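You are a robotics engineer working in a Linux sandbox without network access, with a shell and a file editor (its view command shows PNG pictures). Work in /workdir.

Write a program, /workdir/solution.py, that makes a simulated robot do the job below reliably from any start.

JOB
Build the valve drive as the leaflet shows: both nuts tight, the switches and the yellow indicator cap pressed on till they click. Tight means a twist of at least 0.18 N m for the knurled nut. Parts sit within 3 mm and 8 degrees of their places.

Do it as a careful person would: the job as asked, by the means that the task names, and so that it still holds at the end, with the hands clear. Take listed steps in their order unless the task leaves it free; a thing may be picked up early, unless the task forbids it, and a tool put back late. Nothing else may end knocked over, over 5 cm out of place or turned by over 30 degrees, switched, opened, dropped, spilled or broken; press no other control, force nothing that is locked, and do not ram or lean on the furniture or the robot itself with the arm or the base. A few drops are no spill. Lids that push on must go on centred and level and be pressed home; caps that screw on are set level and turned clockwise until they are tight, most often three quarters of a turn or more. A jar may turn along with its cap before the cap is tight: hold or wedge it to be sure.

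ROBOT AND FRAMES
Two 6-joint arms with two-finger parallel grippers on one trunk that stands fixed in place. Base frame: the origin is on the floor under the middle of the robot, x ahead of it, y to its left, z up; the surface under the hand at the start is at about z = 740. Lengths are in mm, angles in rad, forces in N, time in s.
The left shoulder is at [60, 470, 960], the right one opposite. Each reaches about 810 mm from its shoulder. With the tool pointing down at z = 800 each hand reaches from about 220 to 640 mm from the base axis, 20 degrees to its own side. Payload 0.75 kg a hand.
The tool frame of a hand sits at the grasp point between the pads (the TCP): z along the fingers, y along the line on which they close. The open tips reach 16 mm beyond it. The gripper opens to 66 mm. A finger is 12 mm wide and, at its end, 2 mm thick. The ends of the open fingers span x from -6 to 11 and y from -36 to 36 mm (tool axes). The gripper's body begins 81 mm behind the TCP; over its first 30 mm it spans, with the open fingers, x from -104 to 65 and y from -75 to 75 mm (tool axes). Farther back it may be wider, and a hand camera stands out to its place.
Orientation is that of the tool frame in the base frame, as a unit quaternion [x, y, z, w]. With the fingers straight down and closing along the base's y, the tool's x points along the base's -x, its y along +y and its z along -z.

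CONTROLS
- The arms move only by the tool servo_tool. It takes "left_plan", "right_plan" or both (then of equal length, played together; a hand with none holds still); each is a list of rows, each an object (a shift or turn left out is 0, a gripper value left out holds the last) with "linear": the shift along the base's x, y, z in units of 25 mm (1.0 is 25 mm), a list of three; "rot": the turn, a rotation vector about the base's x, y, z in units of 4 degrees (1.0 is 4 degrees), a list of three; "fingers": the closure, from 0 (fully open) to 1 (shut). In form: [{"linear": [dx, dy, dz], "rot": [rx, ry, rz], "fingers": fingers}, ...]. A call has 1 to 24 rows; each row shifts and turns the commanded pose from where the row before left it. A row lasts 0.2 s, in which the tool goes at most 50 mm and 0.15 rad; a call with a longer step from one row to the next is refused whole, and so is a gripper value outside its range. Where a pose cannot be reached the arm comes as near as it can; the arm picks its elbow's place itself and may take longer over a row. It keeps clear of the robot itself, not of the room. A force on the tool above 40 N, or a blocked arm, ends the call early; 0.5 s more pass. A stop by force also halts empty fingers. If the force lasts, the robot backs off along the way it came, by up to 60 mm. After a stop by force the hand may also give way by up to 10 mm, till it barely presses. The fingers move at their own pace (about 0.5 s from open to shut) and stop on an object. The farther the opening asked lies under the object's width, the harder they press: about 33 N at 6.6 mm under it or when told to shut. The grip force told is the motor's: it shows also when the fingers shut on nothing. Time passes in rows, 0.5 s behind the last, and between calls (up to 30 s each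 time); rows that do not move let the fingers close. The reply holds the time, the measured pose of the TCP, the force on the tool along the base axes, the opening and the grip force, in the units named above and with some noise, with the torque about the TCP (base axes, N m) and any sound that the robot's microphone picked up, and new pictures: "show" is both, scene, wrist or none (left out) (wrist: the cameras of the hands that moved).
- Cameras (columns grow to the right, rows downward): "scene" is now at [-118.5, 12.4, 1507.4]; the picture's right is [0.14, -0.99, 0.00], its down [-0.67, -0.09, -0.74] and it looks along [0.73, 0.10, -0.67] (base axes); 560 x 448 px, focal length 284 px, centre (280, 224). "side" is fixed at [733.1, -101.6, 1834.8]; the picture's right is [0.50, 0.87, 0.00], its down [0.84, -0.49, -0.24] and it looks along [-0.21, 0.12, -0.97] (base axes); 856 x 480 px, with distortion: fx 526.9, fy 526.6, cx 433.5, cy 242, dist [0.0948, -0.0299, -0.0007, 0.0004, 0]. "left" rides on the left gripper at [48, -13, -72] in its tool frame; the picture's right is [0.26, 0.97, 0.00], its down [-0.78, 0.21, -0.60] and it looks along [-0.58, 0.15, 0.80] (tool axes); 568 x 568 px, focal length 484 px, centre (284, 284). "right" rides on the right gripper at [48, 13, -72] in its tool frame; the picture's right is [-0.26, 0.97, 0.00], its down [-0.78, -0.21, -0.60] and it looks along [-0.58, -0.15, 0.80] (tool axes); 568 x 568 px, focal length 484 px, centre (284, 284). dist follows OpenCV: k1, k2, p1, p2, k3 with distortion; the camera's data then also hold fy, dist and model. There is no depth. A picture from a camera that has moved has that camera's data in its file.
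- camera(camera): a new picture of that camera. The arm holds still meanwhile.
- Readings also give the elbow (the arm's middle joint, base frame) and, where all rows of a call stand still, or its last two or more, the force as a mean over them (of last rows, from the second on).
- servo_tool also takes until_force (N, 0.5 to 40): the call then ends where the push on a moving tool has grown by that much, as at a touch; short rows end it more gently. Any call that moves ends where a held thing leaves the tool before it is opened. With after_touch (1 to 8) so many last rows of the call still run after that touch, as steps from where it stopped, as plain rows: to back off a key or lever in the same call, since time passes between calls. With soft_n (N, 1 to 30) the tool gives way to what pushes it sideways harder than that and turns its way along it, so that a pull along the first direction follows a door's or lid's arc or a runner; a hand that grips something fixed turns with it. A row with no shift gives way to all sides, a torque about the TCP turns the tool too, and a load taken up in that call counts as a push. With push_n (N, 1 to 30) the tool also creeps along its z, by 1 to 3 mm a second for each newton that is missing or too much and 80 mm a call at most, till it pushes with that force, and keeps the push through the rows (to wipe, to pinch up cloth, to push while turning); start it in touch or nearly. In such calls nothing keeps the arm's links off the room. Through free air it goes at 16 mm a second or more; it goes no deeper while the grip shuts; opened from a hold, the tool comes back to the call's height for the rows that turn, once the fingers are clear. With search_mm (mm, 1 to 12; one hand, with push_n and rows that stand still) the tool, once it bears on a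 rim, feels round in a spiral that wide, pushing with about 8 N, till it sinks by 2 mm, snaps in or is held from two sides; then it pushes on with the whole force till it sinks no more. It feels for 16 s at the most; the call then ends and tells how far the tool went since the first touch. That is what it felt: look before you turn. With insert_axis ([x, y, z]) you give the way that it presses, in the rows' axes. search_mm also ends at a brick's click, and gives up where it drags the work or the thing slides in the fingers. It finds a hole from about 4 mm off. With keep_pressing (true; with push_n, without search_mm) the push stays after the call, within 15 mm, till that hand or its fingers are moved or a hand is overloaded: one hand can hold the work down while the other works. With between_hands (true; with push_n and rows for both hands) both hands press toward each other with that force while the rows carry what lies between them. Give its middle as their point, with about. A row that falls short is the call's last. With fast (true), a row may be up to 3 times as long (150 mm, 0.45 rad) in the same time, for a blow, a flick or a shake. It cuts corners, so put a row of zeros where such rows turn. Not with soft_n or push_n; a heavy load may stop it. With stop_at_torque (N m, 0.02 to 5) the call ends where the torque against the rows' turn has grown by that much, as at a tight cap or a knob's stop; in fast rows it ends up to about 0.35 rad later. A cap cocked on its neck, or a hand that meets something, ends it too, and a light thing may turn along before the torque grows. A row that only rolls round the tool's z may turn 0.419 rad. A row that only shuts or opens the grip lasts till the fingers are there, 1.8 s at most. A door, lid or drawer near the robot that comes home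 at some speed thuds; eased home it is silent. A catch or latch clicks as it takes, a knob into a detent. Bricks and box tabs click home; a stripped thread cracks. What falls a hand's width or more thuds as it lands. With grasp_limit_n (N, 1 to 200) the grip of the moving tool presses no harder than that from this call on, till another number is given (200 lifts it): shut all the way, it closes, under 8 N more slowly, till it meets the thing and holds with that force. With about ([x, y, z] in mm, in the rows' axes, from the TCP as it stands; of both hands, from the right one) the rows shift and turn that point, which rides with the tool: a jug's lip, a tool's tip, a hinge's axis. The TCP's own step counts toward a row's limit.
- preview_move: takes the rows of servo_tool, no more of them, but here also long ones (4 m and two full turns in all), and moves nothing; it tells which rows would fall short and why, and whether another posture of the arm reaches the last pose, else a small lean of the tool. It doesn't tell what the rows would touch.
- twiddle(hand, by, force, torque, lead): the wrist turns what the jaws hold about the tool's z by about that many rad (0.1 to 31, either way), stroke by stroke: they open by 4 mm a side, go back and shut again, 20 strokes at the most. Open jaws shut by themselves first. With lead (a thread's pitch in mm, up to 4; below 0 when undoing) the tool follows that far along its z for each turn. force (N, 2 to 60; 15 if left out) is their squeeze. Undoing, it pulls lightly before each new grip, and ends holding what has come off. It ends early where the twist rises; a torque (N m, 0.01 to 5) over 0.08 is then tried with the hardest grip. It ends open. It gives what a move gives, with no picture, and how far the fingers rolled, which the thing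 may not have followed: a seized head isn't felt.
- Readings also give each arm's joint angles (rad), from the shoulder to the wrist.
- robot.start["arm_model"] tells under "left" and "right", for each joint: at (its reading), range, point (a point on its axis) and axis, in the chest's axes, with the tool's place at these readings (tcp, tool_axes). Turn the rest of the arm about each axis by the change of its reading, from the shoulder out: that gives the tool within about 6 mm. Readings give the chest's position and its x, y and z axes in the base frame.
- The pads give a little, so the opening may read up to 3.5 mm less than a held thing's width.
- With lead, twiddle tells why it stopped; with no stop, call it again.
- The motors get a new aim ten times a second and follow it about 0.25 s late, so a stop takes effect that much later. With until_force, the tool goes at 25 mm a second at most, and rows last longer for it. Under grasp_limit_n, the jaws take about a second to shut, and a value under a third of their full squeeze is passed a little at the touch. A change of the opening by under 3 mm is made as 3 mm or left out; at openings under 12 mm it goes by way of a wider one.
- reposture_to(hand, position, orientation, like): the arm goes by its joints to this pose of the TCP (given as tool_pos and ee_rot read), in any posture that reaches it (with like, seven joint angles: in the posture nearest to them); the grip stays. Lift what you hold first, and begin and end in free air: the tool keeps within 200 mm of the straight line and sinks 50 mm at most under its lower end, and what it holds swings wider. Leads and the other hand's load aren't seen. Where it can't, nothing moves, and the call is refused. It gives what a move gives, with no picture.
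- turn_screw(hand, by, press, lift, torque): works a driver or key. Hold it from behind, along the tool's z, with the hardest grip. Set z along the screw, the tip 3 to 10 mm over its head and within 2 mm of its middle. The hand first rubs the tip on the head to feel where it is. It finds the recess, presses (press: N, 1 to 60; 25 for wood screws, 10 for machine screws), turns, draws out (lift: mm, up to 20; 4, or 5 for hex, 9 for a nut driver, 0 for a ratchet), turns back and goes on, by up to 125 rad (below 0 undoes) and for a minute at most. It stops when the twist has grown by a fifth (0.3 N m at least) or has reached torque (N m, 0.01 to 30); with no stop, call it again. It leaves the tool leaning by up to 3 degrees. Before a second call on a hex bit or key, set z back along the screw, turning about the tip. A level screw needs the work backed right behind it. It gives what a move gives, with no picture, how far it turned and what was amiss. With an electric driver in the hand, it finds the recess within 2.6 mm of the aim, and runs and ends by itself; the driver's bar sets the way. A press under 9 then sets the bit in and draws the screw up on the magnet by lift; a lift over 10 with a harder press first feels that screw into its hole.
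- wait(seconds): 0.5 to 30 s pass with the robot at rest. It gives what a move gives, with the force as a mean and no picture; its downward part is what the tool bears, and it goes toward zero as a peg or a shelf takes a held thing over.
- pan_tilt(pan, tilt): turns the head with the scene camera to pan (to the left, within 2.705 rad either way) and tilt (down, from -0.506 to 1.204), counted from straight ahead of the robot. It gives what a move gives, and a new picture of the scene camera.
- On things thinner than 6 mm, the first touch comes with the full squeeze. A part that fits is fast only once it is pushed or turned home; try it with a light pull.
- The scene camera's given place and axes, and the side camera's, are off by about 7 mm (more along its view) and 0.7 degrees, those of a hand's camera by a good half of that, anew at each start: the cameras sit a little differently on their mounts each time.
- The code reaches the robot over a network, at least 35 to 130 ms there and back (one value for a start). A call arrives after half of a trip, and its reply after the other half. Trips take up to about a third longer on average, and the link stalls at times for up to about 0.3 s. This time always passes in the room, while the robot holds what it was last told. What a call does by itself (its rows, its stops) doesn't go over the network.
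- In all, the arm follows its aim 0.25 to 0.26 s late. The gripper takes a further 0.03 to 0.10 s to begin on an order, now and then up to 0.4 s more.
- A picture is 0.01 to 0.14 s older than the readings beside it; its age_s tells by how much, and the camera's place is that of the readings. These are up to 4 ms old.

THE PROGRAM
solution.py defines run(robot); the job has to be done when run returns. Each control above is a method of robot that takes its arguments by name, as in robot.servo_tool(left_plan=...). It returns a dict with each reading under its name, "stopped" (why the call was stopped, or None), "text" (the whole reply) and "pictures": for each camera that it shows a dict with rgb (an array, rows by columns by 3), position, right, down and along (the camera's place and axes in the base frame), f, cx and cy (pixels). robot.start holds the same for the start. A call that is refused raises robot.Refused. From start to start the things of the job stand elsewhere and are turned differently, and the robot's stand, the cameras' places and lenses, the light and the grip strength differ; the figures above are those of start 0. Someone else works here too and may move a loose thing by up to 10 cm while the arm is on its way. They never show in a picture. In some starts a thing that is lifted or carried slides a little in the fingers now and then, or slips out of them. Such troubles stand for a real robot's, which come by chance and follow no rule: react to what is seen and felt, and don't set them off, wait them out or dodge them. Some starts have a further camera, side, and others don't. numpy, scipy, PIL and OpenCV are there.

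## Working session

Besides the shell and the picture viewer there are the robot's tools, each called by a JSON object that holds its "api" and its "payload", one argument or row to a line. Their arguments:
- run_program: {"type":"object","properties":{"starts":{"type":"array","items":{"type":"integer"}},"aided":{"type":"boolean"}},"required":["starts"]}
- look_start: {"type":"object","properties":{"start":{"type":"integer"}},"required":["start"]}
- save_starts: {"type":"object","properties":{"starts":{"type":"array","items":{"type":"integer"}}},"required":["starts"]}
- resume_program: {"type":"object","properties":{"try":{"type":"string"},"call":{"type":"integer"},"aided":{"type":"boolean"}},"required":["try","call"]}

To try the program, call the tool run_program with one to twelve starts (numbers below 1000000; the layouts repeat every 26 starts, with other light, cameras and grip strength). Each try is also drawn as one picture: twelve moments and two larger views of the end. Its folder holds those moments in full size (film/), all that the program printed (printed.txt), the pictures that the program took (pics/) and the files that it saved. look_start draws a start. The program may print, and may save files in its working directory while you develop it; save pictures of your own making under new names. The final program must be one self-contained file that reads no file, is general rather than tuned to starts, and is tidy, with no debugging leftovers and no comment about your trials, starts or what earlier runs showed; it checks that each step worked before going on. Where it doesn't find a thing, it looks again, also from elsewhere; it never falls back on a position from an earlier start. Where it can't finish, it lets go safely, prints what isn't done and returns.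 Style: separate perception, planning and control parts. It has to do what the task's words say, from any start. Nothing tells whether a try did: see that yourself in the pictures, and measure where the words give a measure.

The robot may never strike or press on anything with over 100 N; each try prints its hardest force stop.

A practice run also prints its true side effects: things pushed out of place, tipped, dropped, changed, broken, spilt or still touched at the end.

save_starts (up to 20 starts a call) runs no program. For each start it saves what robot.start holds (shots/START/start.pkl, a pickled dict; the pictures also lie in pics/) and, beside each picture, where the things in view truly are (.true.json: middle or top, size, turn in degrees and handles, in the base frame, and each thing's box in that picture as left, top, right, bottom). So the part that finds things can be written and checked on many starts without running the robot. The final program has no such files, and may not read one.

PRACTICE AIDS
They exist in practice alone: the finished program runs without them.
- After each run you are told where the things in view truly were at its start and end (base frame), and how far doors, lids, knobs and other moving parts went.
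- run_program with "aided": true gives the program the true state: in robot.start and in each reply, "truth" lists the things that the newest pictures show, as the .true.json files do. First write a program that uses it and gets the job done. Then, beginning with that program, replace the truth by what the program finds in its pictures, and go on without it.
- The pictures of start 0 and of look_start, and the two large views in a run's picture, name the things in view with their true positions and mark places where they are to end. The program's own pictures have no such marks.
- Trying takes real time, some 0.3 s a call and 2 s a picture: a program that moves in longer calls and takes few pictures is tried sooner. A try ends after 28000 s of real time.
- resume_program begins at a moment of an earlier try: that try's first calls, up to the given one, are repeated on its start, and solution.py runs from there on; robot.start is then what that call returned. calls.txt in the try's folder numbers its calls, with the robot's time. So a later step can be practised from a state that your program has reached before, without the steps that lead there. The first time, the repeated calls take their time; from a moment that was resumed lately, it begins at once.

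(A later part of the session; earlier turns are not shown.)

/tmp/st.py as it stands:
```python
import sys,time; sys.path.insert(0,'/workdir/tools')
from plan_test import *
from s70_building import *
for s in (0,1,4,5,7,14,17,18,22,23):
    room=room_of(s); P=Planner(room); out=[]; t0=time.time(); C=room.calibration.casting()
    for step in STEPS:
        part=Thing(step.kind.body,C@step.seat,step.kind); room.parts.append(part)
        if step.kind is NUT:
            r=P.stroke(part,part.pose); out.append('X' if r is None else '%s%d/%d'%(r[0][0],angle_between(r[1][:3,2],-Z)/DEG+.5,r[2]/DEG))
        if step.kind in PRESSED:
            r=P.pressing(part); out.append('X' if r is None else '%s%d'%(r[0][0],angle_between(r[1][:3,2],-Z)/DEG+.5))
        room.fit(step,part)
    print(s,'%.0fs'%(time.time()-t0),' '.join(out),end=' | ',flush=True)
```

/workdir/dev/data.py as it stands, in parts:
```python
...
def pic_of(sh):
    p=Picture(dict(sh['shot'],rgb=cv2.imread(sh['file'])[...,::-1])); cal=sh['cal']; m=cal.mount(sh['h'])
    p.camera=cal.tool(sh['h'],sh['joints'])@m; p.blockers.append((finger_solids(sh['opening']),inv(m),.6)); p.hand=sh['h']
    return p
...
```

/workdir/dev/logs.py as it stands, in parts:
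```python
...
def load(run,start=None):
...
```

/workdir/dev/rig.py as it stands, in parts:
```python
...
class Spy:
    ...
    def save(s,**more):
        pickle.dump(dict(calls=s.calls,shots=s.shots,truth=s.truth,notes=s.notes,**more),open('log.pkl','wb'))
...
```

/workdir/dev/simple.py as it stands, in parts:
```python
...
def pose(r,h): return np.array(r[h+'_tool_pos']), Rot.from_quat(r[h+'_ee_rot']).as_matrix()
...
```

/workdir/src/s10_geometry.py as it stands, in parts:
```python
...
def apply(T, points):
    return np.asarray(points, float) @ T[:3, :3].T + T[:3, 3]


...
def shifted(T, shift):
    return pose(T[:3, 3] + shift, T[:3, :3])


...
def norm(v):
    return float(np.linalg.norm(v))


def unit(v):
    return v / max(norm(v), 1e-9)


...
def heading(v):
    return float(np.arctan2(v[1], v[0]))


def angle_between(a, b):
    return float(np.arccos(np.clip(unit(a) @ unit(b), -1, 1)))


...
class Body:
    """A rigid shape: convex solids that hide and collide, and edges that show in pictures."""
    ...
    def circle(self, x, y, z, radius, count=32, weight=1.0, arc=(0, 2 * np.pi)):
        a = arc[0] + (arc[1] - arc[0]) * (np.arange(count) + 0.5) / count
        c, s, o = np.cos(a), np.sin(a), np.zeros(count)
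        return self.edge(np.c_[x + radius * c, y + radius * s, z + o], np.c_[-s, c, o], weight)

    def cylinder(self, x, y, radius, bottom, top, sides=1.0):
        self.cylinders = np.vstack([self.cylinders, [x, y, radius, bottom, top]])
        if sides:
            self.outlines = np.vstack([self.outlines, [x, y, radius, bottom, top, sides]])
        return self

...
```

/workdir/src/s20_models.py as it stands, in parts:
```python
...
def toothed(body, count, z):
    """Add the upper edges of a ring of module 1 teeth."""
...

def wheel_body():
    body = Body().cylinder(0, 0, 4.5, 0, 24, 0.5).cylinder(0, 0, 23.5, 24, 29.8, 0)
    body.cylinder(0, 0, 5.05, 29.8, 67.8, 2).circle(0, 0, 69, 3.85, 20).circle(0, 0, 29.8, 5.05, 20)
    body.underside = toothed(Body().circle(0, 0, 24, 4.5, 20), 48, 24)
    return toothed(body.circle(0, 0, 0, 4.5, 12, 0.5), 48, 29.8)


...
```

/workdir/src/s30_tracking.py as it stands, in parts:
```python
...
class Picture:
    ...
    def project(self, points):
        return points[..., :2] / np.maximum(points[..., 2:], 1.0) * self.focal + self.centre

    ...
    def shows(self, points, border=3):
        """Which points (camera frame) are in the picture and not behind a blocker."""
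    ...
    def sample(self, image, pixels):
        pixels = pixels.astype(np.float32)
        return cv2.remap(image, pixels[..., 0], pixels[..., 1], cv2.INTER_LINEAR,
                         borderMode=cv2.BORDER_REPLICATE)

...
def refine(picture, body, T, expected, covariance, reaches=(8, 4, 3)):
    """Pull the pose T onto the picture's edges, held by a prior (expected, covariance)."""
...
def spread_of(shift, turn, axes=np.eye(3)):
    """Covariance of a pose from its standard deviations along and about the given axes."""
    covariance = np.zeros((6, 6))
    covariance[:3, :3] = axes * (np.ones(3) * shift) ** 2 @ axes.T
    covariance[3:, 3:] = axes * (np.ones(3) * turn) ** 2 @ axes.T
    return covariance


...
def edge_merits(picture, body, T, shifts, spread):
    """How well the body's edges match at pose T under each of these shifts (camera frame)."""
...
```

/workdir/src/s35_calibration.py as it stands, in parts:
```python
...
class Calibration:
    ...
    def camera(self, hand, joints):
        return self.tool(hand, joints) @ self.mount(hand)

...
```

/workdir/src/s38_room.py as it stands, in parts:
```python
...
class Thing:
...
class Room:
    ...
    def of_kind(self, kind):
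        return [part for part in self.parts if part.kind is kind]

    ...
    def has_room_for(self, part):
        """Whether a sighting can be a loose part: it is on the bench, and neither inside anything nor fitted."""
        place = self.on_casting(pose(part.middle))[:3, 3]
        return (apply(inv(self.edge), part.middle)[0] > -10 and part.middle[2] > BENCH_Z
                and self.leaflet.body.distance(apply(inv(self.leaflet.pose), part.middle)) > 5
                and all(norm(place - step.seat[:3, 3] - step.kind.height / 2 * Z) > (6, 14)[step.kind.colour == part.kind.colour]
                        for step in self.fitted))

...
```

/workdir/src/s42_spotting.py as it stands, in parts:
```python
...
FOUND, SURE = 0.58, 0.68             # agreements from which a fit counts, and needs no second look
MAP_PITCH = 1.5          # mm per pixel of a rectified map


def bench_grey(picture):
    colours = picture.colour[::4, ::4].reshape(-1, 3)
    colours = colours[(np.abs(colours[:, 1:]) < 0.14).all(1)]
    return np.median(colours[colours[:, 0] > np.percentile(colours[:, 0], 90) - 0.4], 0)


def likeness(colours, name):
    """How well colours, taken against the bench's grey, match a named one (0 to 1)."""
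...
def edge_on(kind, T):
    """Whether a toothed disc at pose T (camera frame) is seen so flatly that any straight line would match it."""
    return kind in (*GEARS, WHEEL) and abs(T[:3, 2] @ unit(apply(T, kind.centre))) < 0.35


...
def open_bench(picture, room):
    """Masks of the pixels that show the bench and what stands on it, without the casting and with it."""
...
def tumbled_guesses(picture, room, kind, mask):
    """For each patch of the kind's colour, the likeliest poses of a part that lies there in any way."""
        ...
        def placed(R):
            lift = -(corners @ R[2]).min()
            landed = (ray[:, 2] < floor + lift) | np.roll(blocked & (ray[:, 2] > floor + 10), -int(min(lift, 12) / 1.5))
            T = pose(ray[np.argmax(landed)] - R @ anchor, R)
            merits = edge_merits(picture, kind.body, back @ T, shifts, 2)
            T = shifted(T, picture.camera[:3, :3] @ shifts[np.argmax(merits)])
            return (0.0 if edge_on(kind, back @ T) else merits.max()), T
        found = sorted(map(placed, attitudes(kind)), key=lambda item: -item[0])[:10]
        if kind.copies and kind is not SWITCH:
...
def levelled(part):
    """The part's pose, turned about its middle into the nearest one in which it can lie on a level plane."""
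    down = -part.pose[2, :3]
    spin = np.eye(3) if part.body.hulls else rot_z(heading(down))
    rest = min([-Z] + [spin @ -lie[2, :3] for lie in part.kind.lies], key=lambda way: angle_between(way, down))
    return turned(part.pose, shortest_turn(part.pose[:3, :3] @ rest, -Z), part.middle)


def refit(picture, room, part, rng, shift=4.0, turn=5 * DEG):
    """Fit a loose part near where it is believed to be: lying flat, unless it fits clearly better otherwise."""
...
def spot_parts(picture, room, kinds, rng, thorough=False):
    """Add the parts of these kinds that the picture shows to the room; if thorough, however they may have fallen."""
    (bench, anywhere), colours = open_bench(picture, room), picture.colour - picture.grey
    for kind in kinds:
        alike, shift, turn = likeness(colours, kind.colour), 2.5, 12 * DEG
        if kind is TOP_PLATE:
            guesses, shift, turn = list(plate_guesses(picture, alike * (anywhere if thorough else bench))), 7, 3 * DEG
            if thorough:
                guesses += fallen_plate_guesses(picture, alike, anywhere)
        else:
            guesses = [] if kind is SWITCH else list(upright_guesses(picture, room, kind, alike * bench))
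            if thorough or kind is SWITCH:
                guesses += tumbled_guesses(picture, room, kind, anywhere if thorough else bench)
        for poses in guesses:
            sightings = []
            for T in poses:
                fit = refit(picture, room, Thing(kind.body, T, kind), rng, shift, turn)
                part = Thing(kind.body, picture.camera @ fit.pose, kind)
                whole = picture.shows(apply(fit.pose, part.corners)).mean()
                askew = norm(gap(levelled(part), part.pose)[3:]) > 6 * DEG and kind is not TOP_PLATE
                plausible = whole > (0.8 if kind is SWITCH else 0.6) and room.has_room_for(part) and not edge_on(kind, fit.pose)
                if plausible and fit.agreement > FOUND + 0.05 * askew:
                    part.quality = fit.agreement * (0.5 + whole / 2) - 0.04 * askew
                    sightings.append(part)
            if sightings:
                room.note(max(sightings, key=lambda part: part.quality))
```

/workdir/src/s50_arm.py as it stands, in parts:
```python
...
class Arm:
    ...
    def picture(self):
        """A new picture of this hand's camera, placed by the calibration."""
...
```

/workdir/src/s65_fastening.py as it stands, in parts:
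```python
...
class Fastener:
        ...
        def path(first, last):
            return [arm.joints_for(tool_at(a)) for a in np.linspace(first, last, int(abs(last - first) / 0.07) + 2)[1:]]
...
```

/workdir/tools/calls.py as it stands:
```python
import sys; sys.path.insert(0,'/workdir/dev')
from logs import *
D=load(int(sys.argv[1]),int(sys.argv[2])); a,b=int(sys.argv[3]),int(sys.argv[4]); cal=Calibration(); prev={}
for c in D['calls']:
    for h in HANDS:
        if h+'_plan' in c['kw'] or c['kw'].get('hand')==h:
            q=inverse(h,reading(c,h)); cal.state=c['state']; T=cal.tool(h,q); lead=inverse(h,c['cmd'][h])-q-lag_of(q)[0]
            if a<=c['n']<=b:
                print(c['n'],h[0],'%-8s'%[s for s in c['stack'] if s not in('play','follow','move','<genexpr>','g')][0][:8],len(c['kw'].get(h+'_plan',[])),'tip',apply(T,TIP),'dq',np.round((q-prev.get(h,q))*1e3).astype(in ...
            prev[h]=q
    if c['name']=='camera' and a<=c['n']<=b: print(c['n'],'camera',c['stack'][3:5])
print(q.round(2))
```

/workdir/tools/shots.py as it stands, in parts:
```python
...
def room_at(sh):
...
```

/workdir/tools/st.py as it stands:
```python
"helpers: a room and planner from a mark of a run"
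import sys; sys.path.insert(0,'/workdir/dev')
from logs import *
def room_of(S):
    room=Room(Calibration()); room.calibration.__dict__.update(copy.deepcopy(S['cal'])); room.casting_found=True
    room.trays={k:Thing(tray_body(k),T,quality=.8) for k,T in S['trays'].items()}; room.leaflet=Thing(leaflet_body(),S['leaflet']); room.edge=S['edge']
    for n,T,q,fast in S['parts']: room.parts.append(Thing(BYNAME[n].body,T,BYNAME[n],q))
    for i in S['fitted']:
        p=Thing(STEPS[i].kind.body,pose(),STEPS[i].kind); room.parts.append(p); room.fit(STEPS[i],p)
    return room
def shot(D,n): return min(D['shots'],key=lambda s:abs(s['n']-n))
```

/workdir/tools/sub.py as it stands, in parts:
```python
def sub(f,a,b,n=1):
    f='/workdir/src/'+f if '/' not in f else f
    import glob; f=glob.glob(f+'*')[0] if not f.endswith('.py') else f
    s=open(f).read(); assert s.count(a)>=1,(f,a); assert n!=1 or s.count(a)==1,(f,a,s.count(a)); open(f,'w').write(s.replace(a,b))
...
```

```bash
cd /workdir; cat > /tmp/w3.py <<'E'
import sys; sys.path.insert(0,'/workdir/tools')
from st import *
from shots import room_at
import s42_spotting as S
S.edge_on=lambda kind,T: False
rng=np.random.default_rng(0); out=[]
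SH=Body().cylinder(0,0,4.5,0,24,1).cylinder(0,0,23.5,24,29.8,0).cylinder(0,0,5.05,29.8,67.8,2).circle(0,0,69,3.85,12,0.7).circle(0,0,0,4.5,12,0.5)
for start in map(int,sys.argv[1].split(',')):
    D=load(31,start)
    greys={h:np.median([bench_grey(pic_of(s)) for s in [s for s in D['shots'] if s['h']==h][1:6]],0) for h in HANDS}
    truth={}
    w=None
    for c in D['calls']:
        for t in c['r'].get('truth') or []:
            if 'wheel' in t['name']: w=np.array(t['centre'])
        truth[c['n']]=w
    for sh in D['shots']:
        if not any(x in sh['stack'] for x in('scan','relocate_casting','take_hold','examine')) or sh['leaflet'] is None: continue
        p=pic_of(sh); p.grey=greys[sh['h']]; room=room_at(sh); room.parts=[q for q in room.parts if q.kind is not WHEEL]
        bench,anywhere=open_bench(p,room)
        for poses in tumbled_guesses(p,room,WHEEL,anywhere):
            for T in poses:
                fit=refit(p,room,Thing(WHEEL.body,T,WHEEL),rng,2.5,12*DEG); part=Thing(WHEEL.body,p.camera@fit.pose,WHEEL)
                whole=p.shows(apply(fit.pose,part.corners)).mean()
                if fit.agreement>0.55 and whole>0.6 and room.has_room_for(part):
                    askew=norm(gap(levelled(part),part.pose)[3:])/DEG; e=abs(fit.pose[:3,2]@unit(apply(fit.pose,WHEEL.centre)))
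                    d=norm(part.middle-truth[min(truth,key=lambda n:abs(n-sh['n']))])
                    f1=refine(p,SH,fit.pose,fit.pose,spread_of(0.3,0.5*DEG),(3,)).agreement
                    c=apply(fit.pose,27*Z); across=unit(np.cross(fit.pose[:3,2],c))
                    b=[]
                    for s in(-1,1):
                        pts=np.array([c+s*r*across+a*fit.pose[:3,2] for r in (28,31,34) for a in (-2,0,2)]); pts=pts[p.shows(pts)]
                        b.append(float(likeness(p.sample(p.colour,p.project(pts)[None])[0]-p.grey,'black').mean()) if len(pts) else 0.5)
                    out.append((start,sh['n'],d,angle_between(part.pose[:3,2],Z)/DEG,heading(part.pose[:3,2])/DEG,askew,e,fit.agreement,f1,max(b),whole))
np.save('/tmp/w3_%s.npy'%sys.argv[2],np.array(out))
E
export OMP_NUM_THREADS=1 OPENBLAS_NUM_THREADS=1; (timeout 550 python3 /tmp/w3.py 146,131,133,135,139 a &  timeout 550 python3 /tmp/w3.py 140,142,145,147,150,153 b; wait); python3 - <<'E'
import numpy as np
np.set_printoptions(suppress=True,precision=2,linewidth=200)
A=np.vstack([np.load('/tmp/w3_%s.npy'%x) for x in 'ab']); A=A[A[:,6]<0.35]
near=(A[:,2]<25)&(A[:,0]==146)&(A[:,1]>123); true=near&(abs(A[:,4]+130)<8)
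print('true');print(A[true][:,1:]); print('wrong pose');print(A[near&~true][:,1:])
F=A[~near]; print(len(F)); print(F[np.argsort(-F[:,8]*(1-F[:,9]))[:15]]); print(F[np.argsort(-F[:,8])[:10]])
E
```

```text
true
[[ 124.      1.8   112.55 -130.24    3.35    0.16    0.74    0.65    0.05    0.92]
 [ 128.      4.02  117.86 -129.94    1.96    0.      0.83    0.78    0.      1.  ]
 [ 132.      5.37  115.38 -131.24    0.52    0.19    0.68    0.65    0.      0.83]
 [ 134.      5.81  115.26 -130.99    0.63    0.04    0.79    0.6     0.01    1.  ]
 [ 138.      3.88  115.41 -130.6     0.49    0.15    0.8     0.64    0.      1.  ]
 [ 142.      7.02  115.79 -130.62    0.11    0.17    0.67    0.65    0.      1.  ]
 [ 146.      4.61  114.97 -130.87    0.93    0.03    0.88    0.72    0.01    1.  ]
 [ 148.      5.26  115.94 -130.17    0.04    0.12    0.81    0.81    0.05    1.  ]
 [ 152.      4.16  116.28 -130.33    0.38    0.      0.91    0.68    0.      1.  ]
 [ 206.      5.35  118.85 -128.69    2.95    0.01    0.86    0.78    0.5     0.6 ]
 [ 210.      4.36  115.26 -130.68    0.64    0.11    0.83    0.76    0.23    1.  ]
 [ 212.      4.26  117.64 -127.89    1.75    0.01    0.86    0.78    0.13    1.  ]
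 [ 216.      3.93  115.6  -130.54    0.3     0.09    0.84    0.75    0.      0.96]
 [ 222.     11.5   115.53 -132.13    0.37    0.25    0.74    0.52    0.5     0.65]]
wrong pose
[[ 124.     10.45   49.35   54.57    2.28    0.16    0.7     0.49    0.2     0.88]
 [ 128.     12.2   103.69  132.94   12.2     0.      0.63    0.24    0.06    1.  ]
 [ 132.     19.82   66.29  -53.56   14.66    0.03    0.68    0.18    0.5     0.88]
 [ 134.      8.45  115.44  118.58    0.46    0.03    0.56    0.19    0.34    1.  ]
 [ 134.      8.47   62.81  -54.67   11.18    0.      0.84    0.22    0.2     1.  ]
 [ 138.     10.18  103.88  132.78   12.02    0.      0.66    0.26    0.      1.  ]
 [ 138.     10.43   75.15  -48.15   23.52    0.      0.61    0.28    0.      1.  ]
 [ 142.     20.8    70.27  -50.34   18.64    0.02    0.59    0.25    0.      1.  ]
 [ 146.     10.4   116.01  113.85    0.11    0.01    0.6     0.2     0.31    1.  ]
 [ 146.     10.     64.1   -64.87   12.47    0.02    0.56    0.17    0.44    1.  ]
 [ 154.      5.72   68.36  -63.92   16.73    0.      0.61    0.18    0.5     0.81]
 [ 206.     15.82   58.58   49.33    6.94    0.      0.95    0.47    0.5     0.6 ]
 [ 210.     12.68   55.82  -61.38    4.19    0.02    0.59    0.39    0.19    1.  ]
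 [ 212.      9.07   53.02  -67.89    1.38    0.02    0.67    0.22    0.22    1.  ]
 [ 216.     17.31   74.17  -48.44   22.53    0.02    0.84    0.21    0.09    1.  ]
 [ 218.      6.98   58.49  -62.02    6.86    0.01    0.63    0.14    0.15    1.  ]
 [ 222.     19.01  114.21 -152.1     1.69    0.01    0.77    0.28    0.5     0.62]
 [ 222.     11.93   51.46  -77.34    0.17    0.05    0.59    0.42    0.5     0.71]]
746
[[ 147.     87.      2.29    0.6    55.26    0.6     0.29    0.75    0.72    0.      1.  ]
 [ 150.     60.      4.45    8.37   59.13    8.37    0.25    0.68    0.68    0.      1.  ]
 [ 147.    210.     19.16    1.51  106.43    1.51    0.      0.81    0.48    0.      1.  ]
 [ 147.    210.     36.29  177.57  -76.53   61.68    0.      0.69    0.44    0.      1.  ]
 [ 145.    113.     22.13   30.99    4.67   20.64    0.29    0.69    0.64    0.33    1.  ]
 [ 145.    113.     11.55    0.1    59.68    0.1     0.26    0.81    0.64    0.33    1.  ]
 [ 139.    235.     18.64  100.67   64.56   15.23    0.      0.59    0.29    0.      1.  ]
 [ 139.    243.     32.72   90.35   49.26   25.55    0.      0.66    0.27    0.      0.81]
 [ 131.    197.    106.36    0.78   92.91    0.78    0.16    0.58    0.4     0.33    1.  ]
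 [ 133.    259.     20.06   98.07  -50.31   17.83    0.      0.57    0.26    0.01    1.  ]
 [ 146.    176.    332.81   53.4   105.98    1.76    0.01    0.63    0.28    0.12    1.  ]
 [ 133.    251.     83.34  113.84 -153.72    2.06    0.02    0.57    0.23    0.      1.  ]
 [ 145.     35.     17.17   89.52   91.89   26.37    0.      0.66    0.23    0.      0.83]
 [ 153.     24.     21.66   50.24   38.82    1.4     0.      0.63    0.22    0.      1.  ]
 [ 131.     69.      5.78   90.58   85.59   25.31    0.03    0.58    0.22    0.      1.  ]]
[[147.    87.     2.29   0.6   55.26   0.6    0.29   0.75   0.72   0.     1.  ]
 [150.    60.     4.45   8.37  59.13   8.37   0.25   0.68   0.68   0.     1.  ]
 [145.   113.    22.13  30.99   4.67  20.64   0.29   0.69   0.64   0.33   1.  ]
 [145.   113.    11.55   0.1   59.68   0.1    0.26   0.81   0.64   0.33   1.  ]
 [147.   210.    19.16   1.51 106.43   1.51   0.     0.81   0.48   0.     1.  ]
 [147.   210.    36.29 177.57 -76.53  61.68   0.     0.69   0.44   0.     1.  ]
 [146.   176.   333.79  49.42  47.57   2.21   0.18   0.65   0.41   0.54   1.  ]
 [131.   197.   106.36   0.78  92.91   0.78   0.16   0.58   0.4    0.33   1.  ]
 [153.   246.   162.94  88.52 -13.38  27.38   0.     0.78   0.4    0.57   0.71]
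 [142.    88.   334.89  52.52 -27.25   0.89   0.04   0.6    0.39   0.5    0.75]]
```

```bash
cd /workdir; cat tools/sub.py; python3 - <<'E'
import sys; sys.path.insert(0,'/workdir/tools')
from sub import *
sub('s20','''def wheel_body():
    body = Body().cylinder(0, 0, 4.5, 0, 24, 0.5).cylinder(0, 0, 23.5, 24, 29.8, 0)
    body.cylinder(0, 0, 5.05, 29.8, 67.8, 2).circle(0, 0, 69, 3.85, 20).circle(0, 0, 29.8, 5.05, 20)
    body.underside = toothed(Body().circle(0, 0, 24, 4.5, 20), 48, 24)
    return toothed(body.circle(0, 0, 0, 4.5, 12, 0.5), 48, 29.8)
''','''def shaft_body():
    """The output wheel with the edges of its shaft alone."""
    body = Body().cylinder(0, 0, 4.5, 0, 24, 0.5).cylinder(0, 0, 23.5, 24, 29.8, 0).cylinder(0, 0, 5.05, 29.8, 67.8, 2)
    return body.circle(0, 0, 69, 3.85, 20).circle(0, 0, 0, 4.5, 12, 0.5)


def wheel_body():
    body = shaft_body().circle(0, 0, 29.8, 5.05, 20)
    body.underside = toothed(Body().circle(0, 0, 24, 4.5, 20), 48, 24)
    return toothed(body, 48, 29.8)
''')
sub('s42','''MAP_PITCH = 1.5          # mm per pixel of a rectified map
''','''MAP_PITCH = 1.5          # mm per pixel of a rectified map
SHAFT = shaft_body()     # by which the output wheel is known when its disc is seen edge-on
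''')
sub('s42','''            merits = edge_merits(picture, kind.body, back @ T, shifts, 2)
            T = shifted(T, picture.camera[:3, :3] @ shifts[np.argmax(merits)])
            return (0.0 if edge_on(kind, back @ T) else merits.max()), T
''','''            thin = edge_on(kind, back @ T)
            merits = edge_merits(picture, SHAFT if thin and kind is WHEEL else kind.body, back @ T, shifts, 2)
            T = shifted(T, picture.camera[:3, :3] @ shifts[np.argmax(merits)])
            return (0.0 if thin and kind in GEARS else merits.max()), T
''')
sub('s42','''                part = Thing(kind.body, picture.camera @ fit.pose, kind)
                whole =''','''                if edge_on(kind, fit.pose):
                    shaft = refine(picture, SHAFT, fit.pose, fit.pose, spread_of(0.3, 0.5 * DEG), (3,))
                    fit.agreement = min(fit.agreement, shaft.agreement + 0.04) * (kind is WHEEL)
                part = Thing(kind.body, picture.camera @ fit.pose, kind)
                whole =''')
sub('s42',''' and room.has_room_for(part) and not edge_on(kind, fit.pose)
''',''' and room.has_room_for(part)
''')
E
cat > /tmp/w4.py <<'E'
import sys; sys.path.insert(0,'/workdir/tools')
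from st import *
from shots import room_at
rng=np.random.default_rng(0)
for start in map(int,sys.argv[1].split(',')):
    D=load(31,start)
    greys={h:np.median([bench_grey(pic_of(s)) for s in [s for s in D['shots'] if s['h']==h][1:6]],0) for h in HANDS}
    truth={}; w=None
    for c in D['calls']:
        for t in c['r'].get('truth') or []:
            if 'wheel' in t['name']: w=t
        truth[c['n']]=w
    for sh in D['shots']:
        if not any(x in sh['stack'] for x in('scan','relocate_casting','take_hold','examine')) or sh['leaflet'] is None: continue
        p=pic_of(sh); p.grey=greys[sh['h']]; room=room_at(sh); room.parts=[q for q in room.parts if q.kind is not WHEEL]
        if any(s.kind is WHEEL for s in room.fitted): continue
        t=truth[min(truth,key=lambda n:abs(n-sh['n']))]
        vis=p.shows(apply(inv(p.camera),np.array([t['centre']])),40).all()
        spot_parts(p,room,[WHEEL],rng,True); f=room.of_kind(WHEEL)
        if f or vis: print(start,sh['n'],'vis' if vis else '---','true tilt',t['tilt'],*(['d %.0f tilt %.0f head %.0f q %.2f'%(norm(q.middle-t['centre']),angle_between(q.pose[:3,2],Z)/DEG,heading(q.pose[:3,2])/DEG,q.quality) for q in f] or ['MISS']),flush=True)
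E
export OMP_NUM_THREADS=1 OPENBLAS_NUM_THREADS=1; (timeout 550 python3 /tmp/w4.py 146,131,133,135,139 >/tmp/a.txt 2>&1 &  timeout 550 python3 /tmp/w4.py 140,142,145,147,150,153,155 >/tmp/b.txt 2>&1; wait); cat /tmp/a.txt /tmp/b.txt | cut -c1-70 | paste - - | column -t -s$'\t'
```

```text
def sub(f,a,b,n=1):
    f='/workdir/src/'+f if '/' not in f else f
    import glob; f=glob.glob(f+'*')[0] if not f.endswith('.py') else f
    s=open(f).read(); assert s.count(a)>=1,(f,a); assert n!=1 or s.count(a)==1,(f,a,s.count(a)); open(f,'w').write(s.replace(a,b))
def between(f,a,b,new):
    "replace from the start of a up to (not including) b"
    import glob; f=glob.glob('/workdir/src/'+f+'*')[0]; s=open(f).read(); i=s.index(a); j=s.index(b,i) if b else len(s); assert s.count(a)==1,(a,s.count(a)); open(f,'w').write(s[:i]+new+s[j:])bash: column: command not found
```

```bash
cd /workdir; for s in 155 153 133 145 142; do echo "--- $s"; grep -E "SETBACK|tow|drag|let go|stopped|anew" runs/031_start$s/notes.txt | cut -c1-150 | head -14; done
```

```text
--- 155
178 259s drag right 32.00 [-34.2 -20.8  -0. ]
187 274s drag right 32.00 [-28.5 -34.9  -0. ]
220 333s let go 50 [  8.1 -35.7 144.8] -49.93
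222 337s SETBACK the top plate was let go
236 362s let go 25 [-22.6   5.1 156.6] -9.60
238 365s SETBACK the top plate was let go
--- 153
101 144s SETBACK the red gear is not where it was
197 276s SETBACK the top plate slipped out of the fingers
214 304s SETBACK the left hand was stopped on its way
217 309s stopped in free air [-3.   2.6 -0.4] stopped in row 3 (left hand): the force on the tool passed its limit at 40 N (the readings are from afte
238 346s let go 0 [ -1.3   2.  145.1] -0.10
240 348s SETBACK the top plate was let go
257 374s let go 25 [ -1.7  -4.  148.8] -1.31
259 376s SETBACK the top plate was let go
--- 133
69 102s SETBACK the white gear slipped out of the fingers
227 323s let go 50 [ 15.3 -37.5 142.3] -7.09
229 327s SETBACK the top plate was let go
247 360s let go 50 [  6.6 -29.5 147.2] -3.19
249 364s SETBACK the top plate was let go
--- 145
72 114s anew False True True
73 116s SETBACK the white gear cannot be put on as it is held
224 326s let go 80 [  0.2  74.9 152.1] 11.49
226 331s SETBACK the top plate was let go
239 352s let go 0 [  1.9  -1.3 150.6] 0.06
241 354s SETBACK the top plate was let go
--- 142
85 121s anew False True True
106 147s anew False False True
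237 315s SETBACK the top plate slipped out of the fingers
271 370s let go 25 [  1.9 -18.7 143.9] 15.27
273 373s SETBACK the top plate was let go
279 384s SETBACK no hand can bring the top plate to its seat
286 397s drag left 8.00 [ 9.7 12.7 -0. ]
294 413s SETBACK no hand can bring the top plate to its seat
300 424s SETBACK no hand can bring the top plate to its seat
306 435s SETBACK no hand can bring the top plate to its seat
312 445s SETBACK no hand can bring the top plate to its seat
318 455s SETBACK no hand can bring the top plate to its seat
324 466s SETBACK no hand can bring the top plate to its seat
```

```bash
cd /workdir; cat /tmp/a.txt /tmp/b.txt | cut -c1-70 | paste - - ; echo; sed -n '/== top plate/,$p' runs/031_start153/notes.txt | cut -c1-170 | head -40; sed -n '/== top plate/,$p' runs/031_start142/notes.txt | cut -c1-170 | head -14; sed -n '/== white gear/,/SETBACK/p' runs/031_start133/notes.txt | cut -c1-170
```

```text
146 18 vis true tilt 0 d 10 tilt 1 head 18 q 0.77	146 22 --- true tilt 0 d 8 tilt 1 head 8 q 0.72
146 81 vis true tilt 0 d 2 tilt 1 head 16 q 0.82	146 124 vis true tilt 116 d 2 tilt 113 head -130 q 0.61
146 128 vis true tilt 116 d 4 tilt 118 head -130 q 0.78	146 132 vis true tilt 116 d 5 tilt 115 head -131 q 0.62
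146 134 vis true tilt 116 d 6 tilt 115 head -131 q 0.63	146 138 vis true tilt 116 d 4 tilt 115 head -131 q 0.70
146 142 vis true tilt 116 d 7 tilt 116 head -131 q 0.64	146 146 vis true tilt 116 d 5 tilt 115 head -131 q 0.74
146 148 vis true tilt 116 d 5 tilt 116 head -130 q 0.79	146 152 vis true tilt 116 d 4 tilt 116 head -130 q 0.71
146 154 vis true tilt 116 d 4 tilt 115 head -131 q 0.65	146 206 vis true tilt 116 d 6 tilt 119 head -129 q 0.60
146 210 vis true tilt 116 d 4 tilt 115 head -131 q 0.77	146 212 vis true tilt 116 d 4 tilt 118 head -128 q 0.76
146 216 vis true tilt 116 d 3 tilt 116 head -131 q 0.77	146 218 vis true tilt 116 d 3 tilt 115 head -131 q 0.69
131 18 vis true tilt 0 d 3 tilt 1 head -28 q 0.77	131 20 vis true tilt 0 d 3 tilt 1 head 11 q 0.62
131 26 vis true tilt 0 d 3 tilt 1 head -24 q 0.65	131 28 vis true tilt 0 d 3 tilt 0 head -96 q 0.81
131 50 vis true tilt 0 d 8 tilt 1 head -72 q 0.66	131 69 vis true tilt 0 d 3 tilt 1 head -15 q 0.76
131 133 vis true tilt 0 d 3 tilt 1 head 15 q 0.81	133 18 vis true tilt 0 d 3 tilt 1 head 9 q 0.82
133 24 vis true tilt 0 d 7 tilt 1 head -9 q 0.85	133 62 vis true tilt 0 d 2 tilt 0 head 33 q 0.91
133 117 vis true tilt 0 d 2 tilt 0 head 88 q 0.85	133 139 vis true tilt 0 d 1 tilt 0 head 46 q 0.86
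135 18 vis true tilt 0 d 6 tilt 1 head 4 q 0.83	135 119 vis true tilt 0 d 7 tilt 1 head 8 q 0.87
135 138 vis true tilt 0 d 7 tilt 0 head 12 q 0.86	139 18 vis true tilt 0 d 8 tilt 1 head -22 q 0.69
139 44 vis true tilt 0 d 7 tilt 1 head 16 q 0.90	139 80 vis true tilt 0 d 7 tilt 0 head 43 q 0.82
139 129 vis true tilt 0 d 8 tilt 1 head 29 q 0.84	140 18 vis true tilt 0 d 8 tilt 2 head 81 q 0.69
140 22 vis true tilt 0 d 6 tilt 1 head 3 q 0.78	140 24 vis true tilt 0 d 6 tilt 2 head -1 q 0.63
140 123 vis true tilt 0 d 6 tilt 0 head 35 q 0.80	142 18 vis true tilt 0 d 5 tilt 1 head 98 q 0.84
142 169 vis true tilt 0 d 5 tilt 0 head 29 q 0.82	145 33 vis true tilt 0 d 14 tilt 1 head -16 q 0.89
145 35 vis true tilt 0 d 10 tilt 1 head 5 q 0.79	145 89 vis true tilt 0 MISS
145 113 vis true tilt 0 d 11 tilt 0 head 36 q 0.76	145 154 vis true tilt 0 d 10 tilt 0 head -28 q 0.81
147 18 vis true tilt 0 d 5 tilt 2 head 26 q 0.66	147 22 vis true tilt 0 d 7 tilt 2 head -9 q 0.66
147 24 vis true tilt 0 d 10 tilt 3 head -2 q 0.63	147 28 vis true tilt 0 d 6 tilt 1 head -151 q 0.64
147 69 vis true tilt 0 d 3 tilt 1 head 12 q 0.81	147 87 vis true tilt 0 d 2 tilt 1 head 55 q 0.75
147 106 vis true tilt 0 d 3 tilt 1 head 44 q 0.75	147 126 vis true tilt 0 d 3 tilt 1 head 35 q 0.78
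150 18 vis true tilt 0 d 7 tilt 2 head -1 q 0.82	150 60 vis true tilt 0 d 2 tilt 0 head 82 q 0.82
150 124 vis true tilt 0 d 3 tilt 0 head -23 q 0.85	153 22 vis true tilt 0 d 7 tilt 2 head 29 q 0.65
153 24 vis true tilt 0 d 8 tilt 1 head 128 q 0.60	153 46 vis true tilt 0 d 4 tilt 1 head 43 q 0.76
153 125 vis true tilt 0 d 2 tilt 1 head 31 q 0.80	155 18 vis true tilt 0 d 3 tilt 1 head -24 q 0.76
155 20 vis true tilt 0 d 3 tilt 1 head 17 q 0.72	155 80 vis true tilt 0 d 4 tilt 1 head 23 q 0.88
155 117 vis true tilt 0 d 4 tilt 1 head 26 q 0.83	

185 255s == top plate
185 255s transfer right False lean 0.28 [ 526.4 -198.4  762.5]
189 266s look [ 0.9  0.1 -1.2 -0.2  0.   0.3] 0.76
194 272s closed 51.20 52 [ 1.3  0.7  0.4  0.2 -0.1  0.1]
196 274s in hand 0.66 [ 0.6 -0.2 -0.4 -0.   0.2 -0.2] 51.20
197 276s SETBACK the top plate slipped out of the fingers
200 280s casting 4 True 0.79 334.07 [ 0.3  0.2 -0.6  0.2 -0.1 -0. ]
202 283s transfer left False lean 44.40 [ 481.6 -134.2  760.6]
206 295s look [ 0.5  0.4 -0.8  0.2 -0.1  0.2] 0.85
211 301s closed 51.70 52 [ 0.6  0.5 -0.1 -0.2 -0.2  0.4]
213 302s in hand 0.74 [-0.1 -0.1  0.   0.5 -0.4  0.1] 51.70
214 304s SETBACK the left hand was stopped on its way
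217 309s stopped in free air [-3.   2.6 -0.4] stopped in row 3 (left hand): the force on the tool passed its limit at 40 N (the readings are from after the stop); the com
220 314s in hand 0.71 [-0.1 -0.1  0.2  0.3 -0.4  0.3] 51.70
222 317s down 1.50 [ 0.8 -1.1  2.7  0.1 -0.2 -0.2]
228 327s casting 4 True 0.80 277.63 [-0.3  0.8  0.2  0.1  0.   0. ]
228 327s transfer left True lean 32.17 [490.7 -14.4 745. ]
230 335s look [ 0.5 -0.8  0.2  0.4  0.5 -0.1] 0.71
235 341s closed 51.20 52 [ 0.2 -0.5  1.2  0.6  0.2  0.4]
237 343s in hand 0.61 [ 0.3  0.1 -0.4  0.2  0.4  0.4] 51.20
238 346s let go 0 [ -1.3   2.  145.1] -0.10
240 348s SETBACK the top plate was let go
242 353s casting 4 False 0.39 136.99 [ 0.1 -0.   0.4 -0.1  0.1 -0. ]
242 353s casting 18 False 0.39 136.98 [ 0.1 -0.   0.4 -0.1  0.1 -0. ]
244 355s casting 4 False 0.40 169.39 [ 0.  -0.7  0.2  0.   0.  -0.1]
244 355s casting 18 False 0.41 169.74 [ 0.1 -0.7  0.2  0.1  0.  -0.1]
246 358s casting 4 False 0.32 148.34 [ 0.3 -0.9  0.1 -0.1  0.1 -0.1]
246 358s casting 18 False 0.32 148.46 [ 0.3 -0.9  0.1 -0.1  0.1 -0.1]
248 361s transfer left True lean 26.41 [440.1 114.2 848. ]
250 365s look [ 0.4  0.  -0.1 -0.5 -0.2  0.1] 0.75
254 370s closed 51.20 52 [-0.5 -0.4 -0.9 -0.   0.  -0.2]
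256 372s in hand 0.63 [ 0.4  0.1  0.  -0.7  0.2 -0.2] 51.20
257 374s let go 25 [ -1.7  -4.  148.8] -1.31
259 376s SETBACK the top plate was let go
261 378s casting 4 False 0.52 189.71 [ 0.  -0.3  0.1 -0.1  0.1  0. ]
261 378s casting 18 False 0.52 189.91 [ 0.  -0.3  0.1 -0.1  0.1  0. ]
263 381s casting 4 False 0.41 170.42 [-0.2 -0.8  0.5 -0.1  0.2 -0.1]
263 381s casting 18 False 0.41 171.37 [-0.3 -0.7  0.5 -0.1  0.1 -0.1]
265 384s casting 4 False 0.37 173.10 [ 0.6 -1.  -0.6  0.1 -0.   0. ]
265 384s casting 18 False 0.37 172.99 [ 0.6 -0.9 -0.6  0.2  0.   0. ]
225 293s == top plate
225 293s transfer right False lean 42.89 [ 617.4 -133.2  755. ]
229 305s look [-0.9 -0.7  3.  -0.5  1.8 -0.5] 0.79
234 311s closed 51.60 52 [ 0.8 -1.3 -0.   0.1 -0.1  0.1]
236 312s in hand 0.72 [-0.2 -0.3  0.1  0.3 -0.4 -0.3] 51.60
237 315s SETBACK the top plate slipped out of the fingers
240 318s casting 4 True 0.75 382.22 [ 0.1  0.1  0.5  0.1 -0.   0. ]
242 321s transfer right False lean 38.43 [ 608.1 -136.4  758.9]
244 327s look [ 0.7 -0.8 -0.   0.   1.2 -0.2] 0.80
249 333s closed 51.60 52 [ 1.6  0.7  1.2  0.2 -0.5 -0.1]
251 334s in hand 0.66 [-0.2 -0.3 -0.1  0.  -0.1 -0.3] 51.60
253 338s in hand 0.65 [-0.2 -0.3 -0.1  0.1 -0.1 -0.3] 51.60
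255 341s down 1.50 [-1.9 -0.2 -1.  -0.2 -0.1  0.2]
256 342s down 4.00 [-1.3  0.6 -1.2  0.  -0.   0.2]
60 88s == white gear
60 88s transfer left True lean 0.07 [473.2 335.5 752.5]
62 92s look [ 0.4  3.3  0.3 -0.  -0.2  0. ] 0.93
66 97s closed 9.90 11 [-1.7 -0.3 -0.3  0.2  0.8  0.1]
68 99s in hand 0.83 [-0.8  0.1 -0.3  0.5 -0.8 -0. ] 9.90
69 102s SETBACK the white gear slipped out of the fingers
```

```bash
cd /workdir; python3 tools/calls.py 031 153 203 224 | cut -c1-260; python3 tools/shots.py 031 153 206,213,220,224 0.8 4; python3 - <<'E'
import sys; sys.path.insert(0,'/workdir/tools')
from st import *
D=load(31,153); last={}
for c in D['calls']:
    if 195<c['n']<226:
        for t in c['r'].get('truth') or []:
            if any(k in t['name'] for k in('plate','casting')):
                s=(t['centre'],t['tilt'],t['yaw'])
                if s!=last.get(t['name']): print(c['n'],t['name'],*s)
                last[t['name']]=s
E
```

```text
203 r travel   14 tip [ 295.8 -477.7  993.5] dq [ -816 -1168  1408   -13  -430   -77] lead [-11  -3  -4  -1   7 -13] F [4 1 2] 65.7  
204 l sync     0 tip [292.6 480.6 998.4] dq [-2 -4  5  2 -1 -4] lead [ 0  5 -2 -2  0  4] F [ 0 -1 -1] 65.7  
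205 l travel   19 tip [ 462.2 -106.8  789.4] dq [  985  1392 -1113   210 -1035  -326] lead [ -3  27 -25  -6   2   7] F [-7  9  4] 65.7  
206 camera ['take_hold', 'pick']
207 l close_on 3 tip [ 472.8 -113.4  781.9] dq [  -4   64 -104  -42   38   47] lead [ -2  33 -35  -8  13   9] F [-9 11  4] 60.6  
208 l close_on 4 tip [ 478.9 -124.2  754.3] dq [   4  121 -153  -25   33   29] lead [  1  31 -25   5   6  -5] F [-10  12   4] 60.6  
209 l settle   1 tip [ 479.7 -125.3  755.8] dq [ 0  2 -7  2  0 -3] lead [  3  22  -7  -1 -12   0] F [-10  13   4] 60.6  
210 l settle   1 tip [ 480.2 -125.6  755.7] dq [-1  1  0  5 -4 -4] lead [ 4 22 -7 -3 -4  2] F [ 3 -3  2] 60.6  
211 l grip     1 tip [ 479.6 -125.9  755.5] dq [ 2 -1  4 -5 -5  8] lead [  2  23 -11   2   1  -6] F [-7 10  4] 51.7  
212 l pick     6 tip [ 478.2 -123.6  775.1] dq [  0 -46  15 -19  48  22] lead [  1 -26   9   5  -7  -6] F [ 11 -14  -8] 51.7  
213 camera ['pick', 'bring']
214 l travel   23 tip [ 469.5 -112.3  775.4] dq [  1 -23   4 -21 105  18] lead [-1176  -265   718   742   623 -2001] F [-8 10  1] 51.7 stopped in row 3 (left hand): the force on the tool passed its limit a 
215 l free_han 5 tip [ 470.5 -113.7  798. ] dq [  0 -29 -19  -5  48   4] lead [  0 -34   4  -4   1   6] F [ 3 -4 -8] 51.7  
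216 l sync     0 tip [ 469.5 -113.1  798.1] dq [ 0 -2  1  3  7 -3] lead [  0 -33   4  -7  -6   9] F [-4  5 -2] 51.7  
217 l travel   16 tip [ 463.2 -100.7  788.9] dq [  4 -12  28 -43  48  68] lead [  128    11   250 -1062   189  1864] F [-3  3  0] 51.7 stopped in row 3 (left hand): the force on the tool passed its limit a 
218 l sync     0 tip [462.5 -99.2 785.4] dq [ 0  1  8 -4 -4  3] lead [ -1   2 -10   2   2  -1] F [  8 -10  -4] 51.7  
219 l travel   20 tip [479.9  -9.5 755.4] dq [  124   -17   258 -1060   188  1871] lead [  3  22 -13   2   6 -10] F [0 0 1] 51.7  
220 camera ['set_down', 'free_hands']
221 l set_down 3 tip [481.4 -12.5 744. ] dq [  0  35 -27 -11  -9  21] lead [  2  21 -12  -6  -1   1] F [-4  6  4] 51.7  
222 l set_down 2 tip [482.6 -14.3 744. ] dq [  1   7 -11  -9   1  -1] lead [ 1 28 -8 -5 -6 12] F [-7 10  8] 51.7  
223 l grip     1 tip [482.6 -14.1 744.2] dq [ 0  0 -1  1  3 -2] lead [ 0 28 -6 -6 -9 13] F [-2  4  1] 60.8  
224 l release  6 tip [457.2 -15.6 779.2] dq [  42 -118  115    6   27   30] lead [  1 -16   3   1   5  -8] F [  7 -12  -6] 60.8  
[-0.1 -0.4  2.1  0.1  1.4 -0.1]
196 valve drive casting [441.0, 109.0, 788.0] 0 -13.0
196 top plate [529.0, -200.0, 785.0] 0 -90.0
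197 top plate [483.0, -136.0, 761.0] 6 -63.0
211 top plate [484.0, -136.0, 761.0] 6 -63.0
212 top plate [483.0, -133.0, 780.0] 6 -63.0
214 top plate [474.0, -122.0, 780.0] 10 -64.0
215 top plate [475.0, -123.0, 803.0] 10 -64.0
216 top plate [474.0, -123.0, 803.0] 10 -64.0
217 top plate [468.0, -111.0, 793.0] 14 -62.0
218 top plate [468.0, -109.0, 789.0] 14 -62.0
219 top plate [488.0, -12.0, 761.0] 1 0.0
221 top plate [490.0, -15.0, 750.0] 0 0.0
222 top plate [491.0, -17.0, 750.0] 0 0.0
223 top plate [491.0, -17.0, 746.0] 0 0.0
```

View /tmp/m.png

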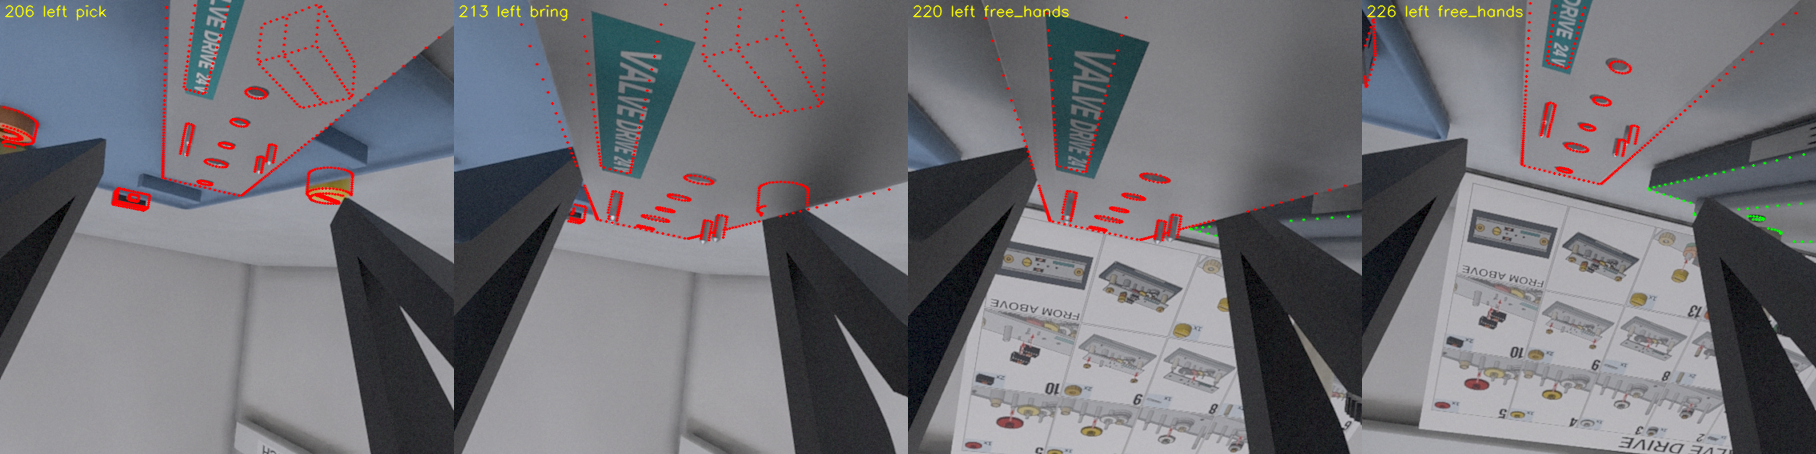

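```bash
cd /workdir; python3 tools/shots.py 031 142 275,277,279,283,285,292 0.8 3; python3 - <<'E'
import sys; sys.path.insert(0,'/workdir/tools')
from st import *
D=load(31,142); last={}
print(sorted(D['marks']))
for c in D['calls']:
    if 268<c['n']<300:
        for t in c['r'].get('truth') or []:
            if any(k in t['name'] for k in('plate','casting')):
                s=(t['centre'],t['tilt'],t['yaw'])
                if s!=last.get(t['name']): print(c['n'],t['name'],*s)
                last[t['name']]=s
E
cat dev/full.py dev/wrapper.py; grep -n "def plate_body" -A22 src/s20_models.py; grep -n "^PLATE\|^SWITCH_\|^DECK\|^LABEL" src/s20_models.py
```

```text
[40, 58, 128, 148, 167, 186, 205, 225, 237, 273, 279, 294, 300, 306, 312, 318, 324, 326]
269 valve drive casting [485.0, 148.0, 788.0] 0 -36.0
269 top plate [359.0, 20.0, 773.0] 0 91.0
271 top plate [475.0, 132.0, 891.0] 1 -20.0
272 top plate [454.0, 64.0, 746.0] 0 -37.0
288 top plate [457.0, 69.0, 746.0] 0 -36.0
"dev run of the whole builder with logs"
from rig import *
import resource
def attach(robot,B):
    robot.watch(B.arms); robot.B=B; robot.marks={}
    def log(*a):
        line='%d %.0fs '%(robot.n,robot.t)+' '.join('%.2f'%x if isinstance(x,float) else str(x) for x in a)
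        robot.notes.append(line)
        with open('notes.txt','a') as f: f.write(line+'\n')
        if a[0] in('==','SETBACK'): robot.marks[robot.n]=state(B)
    for m in list(sys.modules.values()):
        if getattr(m,'__name__','')[:1]=='s' and m.__name__[1:3].isdigit(): m.log=log
    return log
def state(B):
    room=B.room
    return copy.deepcopy(dict(cal=room.calibration.__dict__,trays={k:t.pose for k,t in room.trays.items()},leaflet=room.leaflet.pose if room.leaflet else None,edge=room.edge,
        parts=[(q.kind.name,q.pose,q.quality,q.fast) for q in room.parts],fitted=[STEPS.index(s) for s in room.fitted],greys=B.eyes.greys,
        lost={k.name:v for k,v in room.lost.items()},picked_at=B.handler.picked_at,
        arms={h:dict({k:v for k,v in a.__dict__.items() if k in('command','synced','bias','width','gripped','in_hand')},held=room.parts.index(a.held) if a.held in room.parts else None) for h,a in B.arms.items()}))
def put(B,S):
    room=B.room; room.calibration.__dict__.update(S['cal']); by={k.name:k for k in KINDS}; room.casting_found=True
    room.trays={k:Thing(tray_body(k),T,quality=.8) for k,T in S['trays'].items()}; room.leaflet=Thing(leaflet_body(),S['leaflet']); room.edge=S.get('edge',pose([min(T[0,3] for T in S['trays'].values())-215,0,740]))
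    for n,T,q,fast in S['parts']: room.parts.append(Thing(by[n].body,T,by[n],q)); room.parts[-1].fast=fast
    for i in S['fitted']:
        p=Thing(STEPS[i].kind.body,pose(),STEPS[i].kind); room.parts.append(p); room.fit(STEPS[i],p)
    for h,a in B.arms.items():
        s=dict(S['arms'][h]); held=s.pop('held'); a.__dict__.update(s); a.held=None if held is None else room.parts[held]
    B.eyes.greys=S['greys']; room.lost={by[k]:v for k,v in S['lost'].items()}; B.handler.picked_at=S['picked_at']
def go(robot,resume=None,last=len(STEPS),limit=1500,patience=6,tweak=None):
    robot=Spy(robot); B=Builder(robot); log=attach(robot,B); why=''; t0=time.time()
    adv=B.advance
    if tweak: tweak(robot,B,log)
    def advance(step):
        if robot.t>limit: raise RuntimeError('time')
        last=[n.split('SETBACK')[1] for n in robot.notes[max(i for i,n in enumerate(robot.notes) if ' == ' in n):] if 'SETBACK' in n]
        if len(last)>patience or sum('not found' in n for n in last): raise RuntimeError('setbacks')
        return adv(step)
    B.advance=advance
    try:
        if resume:
            D=pickle.load(open('/workdir/runs/%s/log.pkl'%resume[0],'rb')); put(B,D['marks'][resume[1]]); robot.n=resume[1]
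        else:
            B.eyes.survey(); log('survey',' '.join('%s:%.2f'%(p.kind.name[:8],p.quality) for p in B.room.parts))
        for step in STEPS[:last]:
            if step not in B.room.fitted: B.carry_out(step)
    except Setback as s: why=str(s)
    except Exception: why=traceback.format_exc(); log(why); why=why[-300:] if 'RuntimeError' not in why else why[-25:]
    robot.marks[robot.n]=state(B)
    try: B.withdraw()
    except Exception: why+=traceback.format_exc()[-200:]
    robot.save(marks=robot.marks,**{'final':state(B)})
    print('fitted',len(B.room.fitted),'setbacks',sum('SETBACK' in n for n in robot.notes),'%.0fs'%robot.t,'cpu %.0f'%time.process_time(),'MB',resource.getrusage(resource.RUSAGE_SELF).ru_maxrss//1024,why)
import sys; sys.path.insert(0,'/workdir/dev')
from full import *
def run(robot): go(robot,limit=2300)
182:def plate_body():
183-    xs, ys = (-110, 110), (-26.05, 26.05)
184-    body = Body().box(xs, ys, (0, PLATE)).rectangle(xs, ys, PLATE, (60, 16)).rectangle(xs, ys, 0, (60, 16), 0.5)
185-    body.underside = Body().rectangle(xs, ys, 0, (60, 16), 0.5)
186-    for x, radius in zip(PLATE_HOLES, (4.3, 2.95, 2.95, 2.95, 5.5, 4.3)):
187-        body.circle(x, 0, PLATE, radius, 20, 1.5)
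188-        body.underside.circle(x, 0, 0, radius, 20, 1.5)
189-    for x, y in itertools.product((SWITCH_X - 9, SWITCH_X + 9), (-SWITCH_Y, SWITCH_Y)):
190-        body.cylinder(x, y, 1.4, PLATE, 12, 0.7).circle(x, y, PLATE, 1.4, 8, 0.5)
191-    return body.rectangle(LABEL_X, LABEL_Y, PLATE + 0.1, (24, 5))
192-
193-
194-def nut_body():
195-    body = Body().cylinder(0, 0, 7.75, 0, 4.1, 0.5).cylinder(0, 0, 12.55, 4.1, 14, 0.5)
196-    body.circle(0, 0, 0.1, 7.75, 32, 0.6).circle(0, 0, 4.4, 12.55, 48, 0.6).circle(0, 0, 14, 12.35, 48)
197-    return body.circle(0, 0, 0, 4.3, 24).circle(0, 0, 14, 4.3, 24)
198-
199-
200-def switch_body():
201-    xs, ys, button = (-13.75, 13.75), (-5.7, 5.7), ((-3.9, 3.9), (-2.45, 2.45))
202-    body = Body().box(xs, ys, (0, 16.7)).box(*button, (16.7, 18.8))
203-    for z, weight in ((0, 1), (9, 0.5), (16.7, 1)):
204-        body.rectangle(xs, ys, z, (14, 6), weight)
70:DECK = 24.0
75:SWITCH_X, SWITCH_Y = 13.0, 16.3
76:LABEL_X, LABEL_Y = (-85.0, -25.3), (-20.3, -13.9)
77:PLATE_HOLES = (POST_X[0], *PIN_X, BUSH_X, POST_X[1])
```

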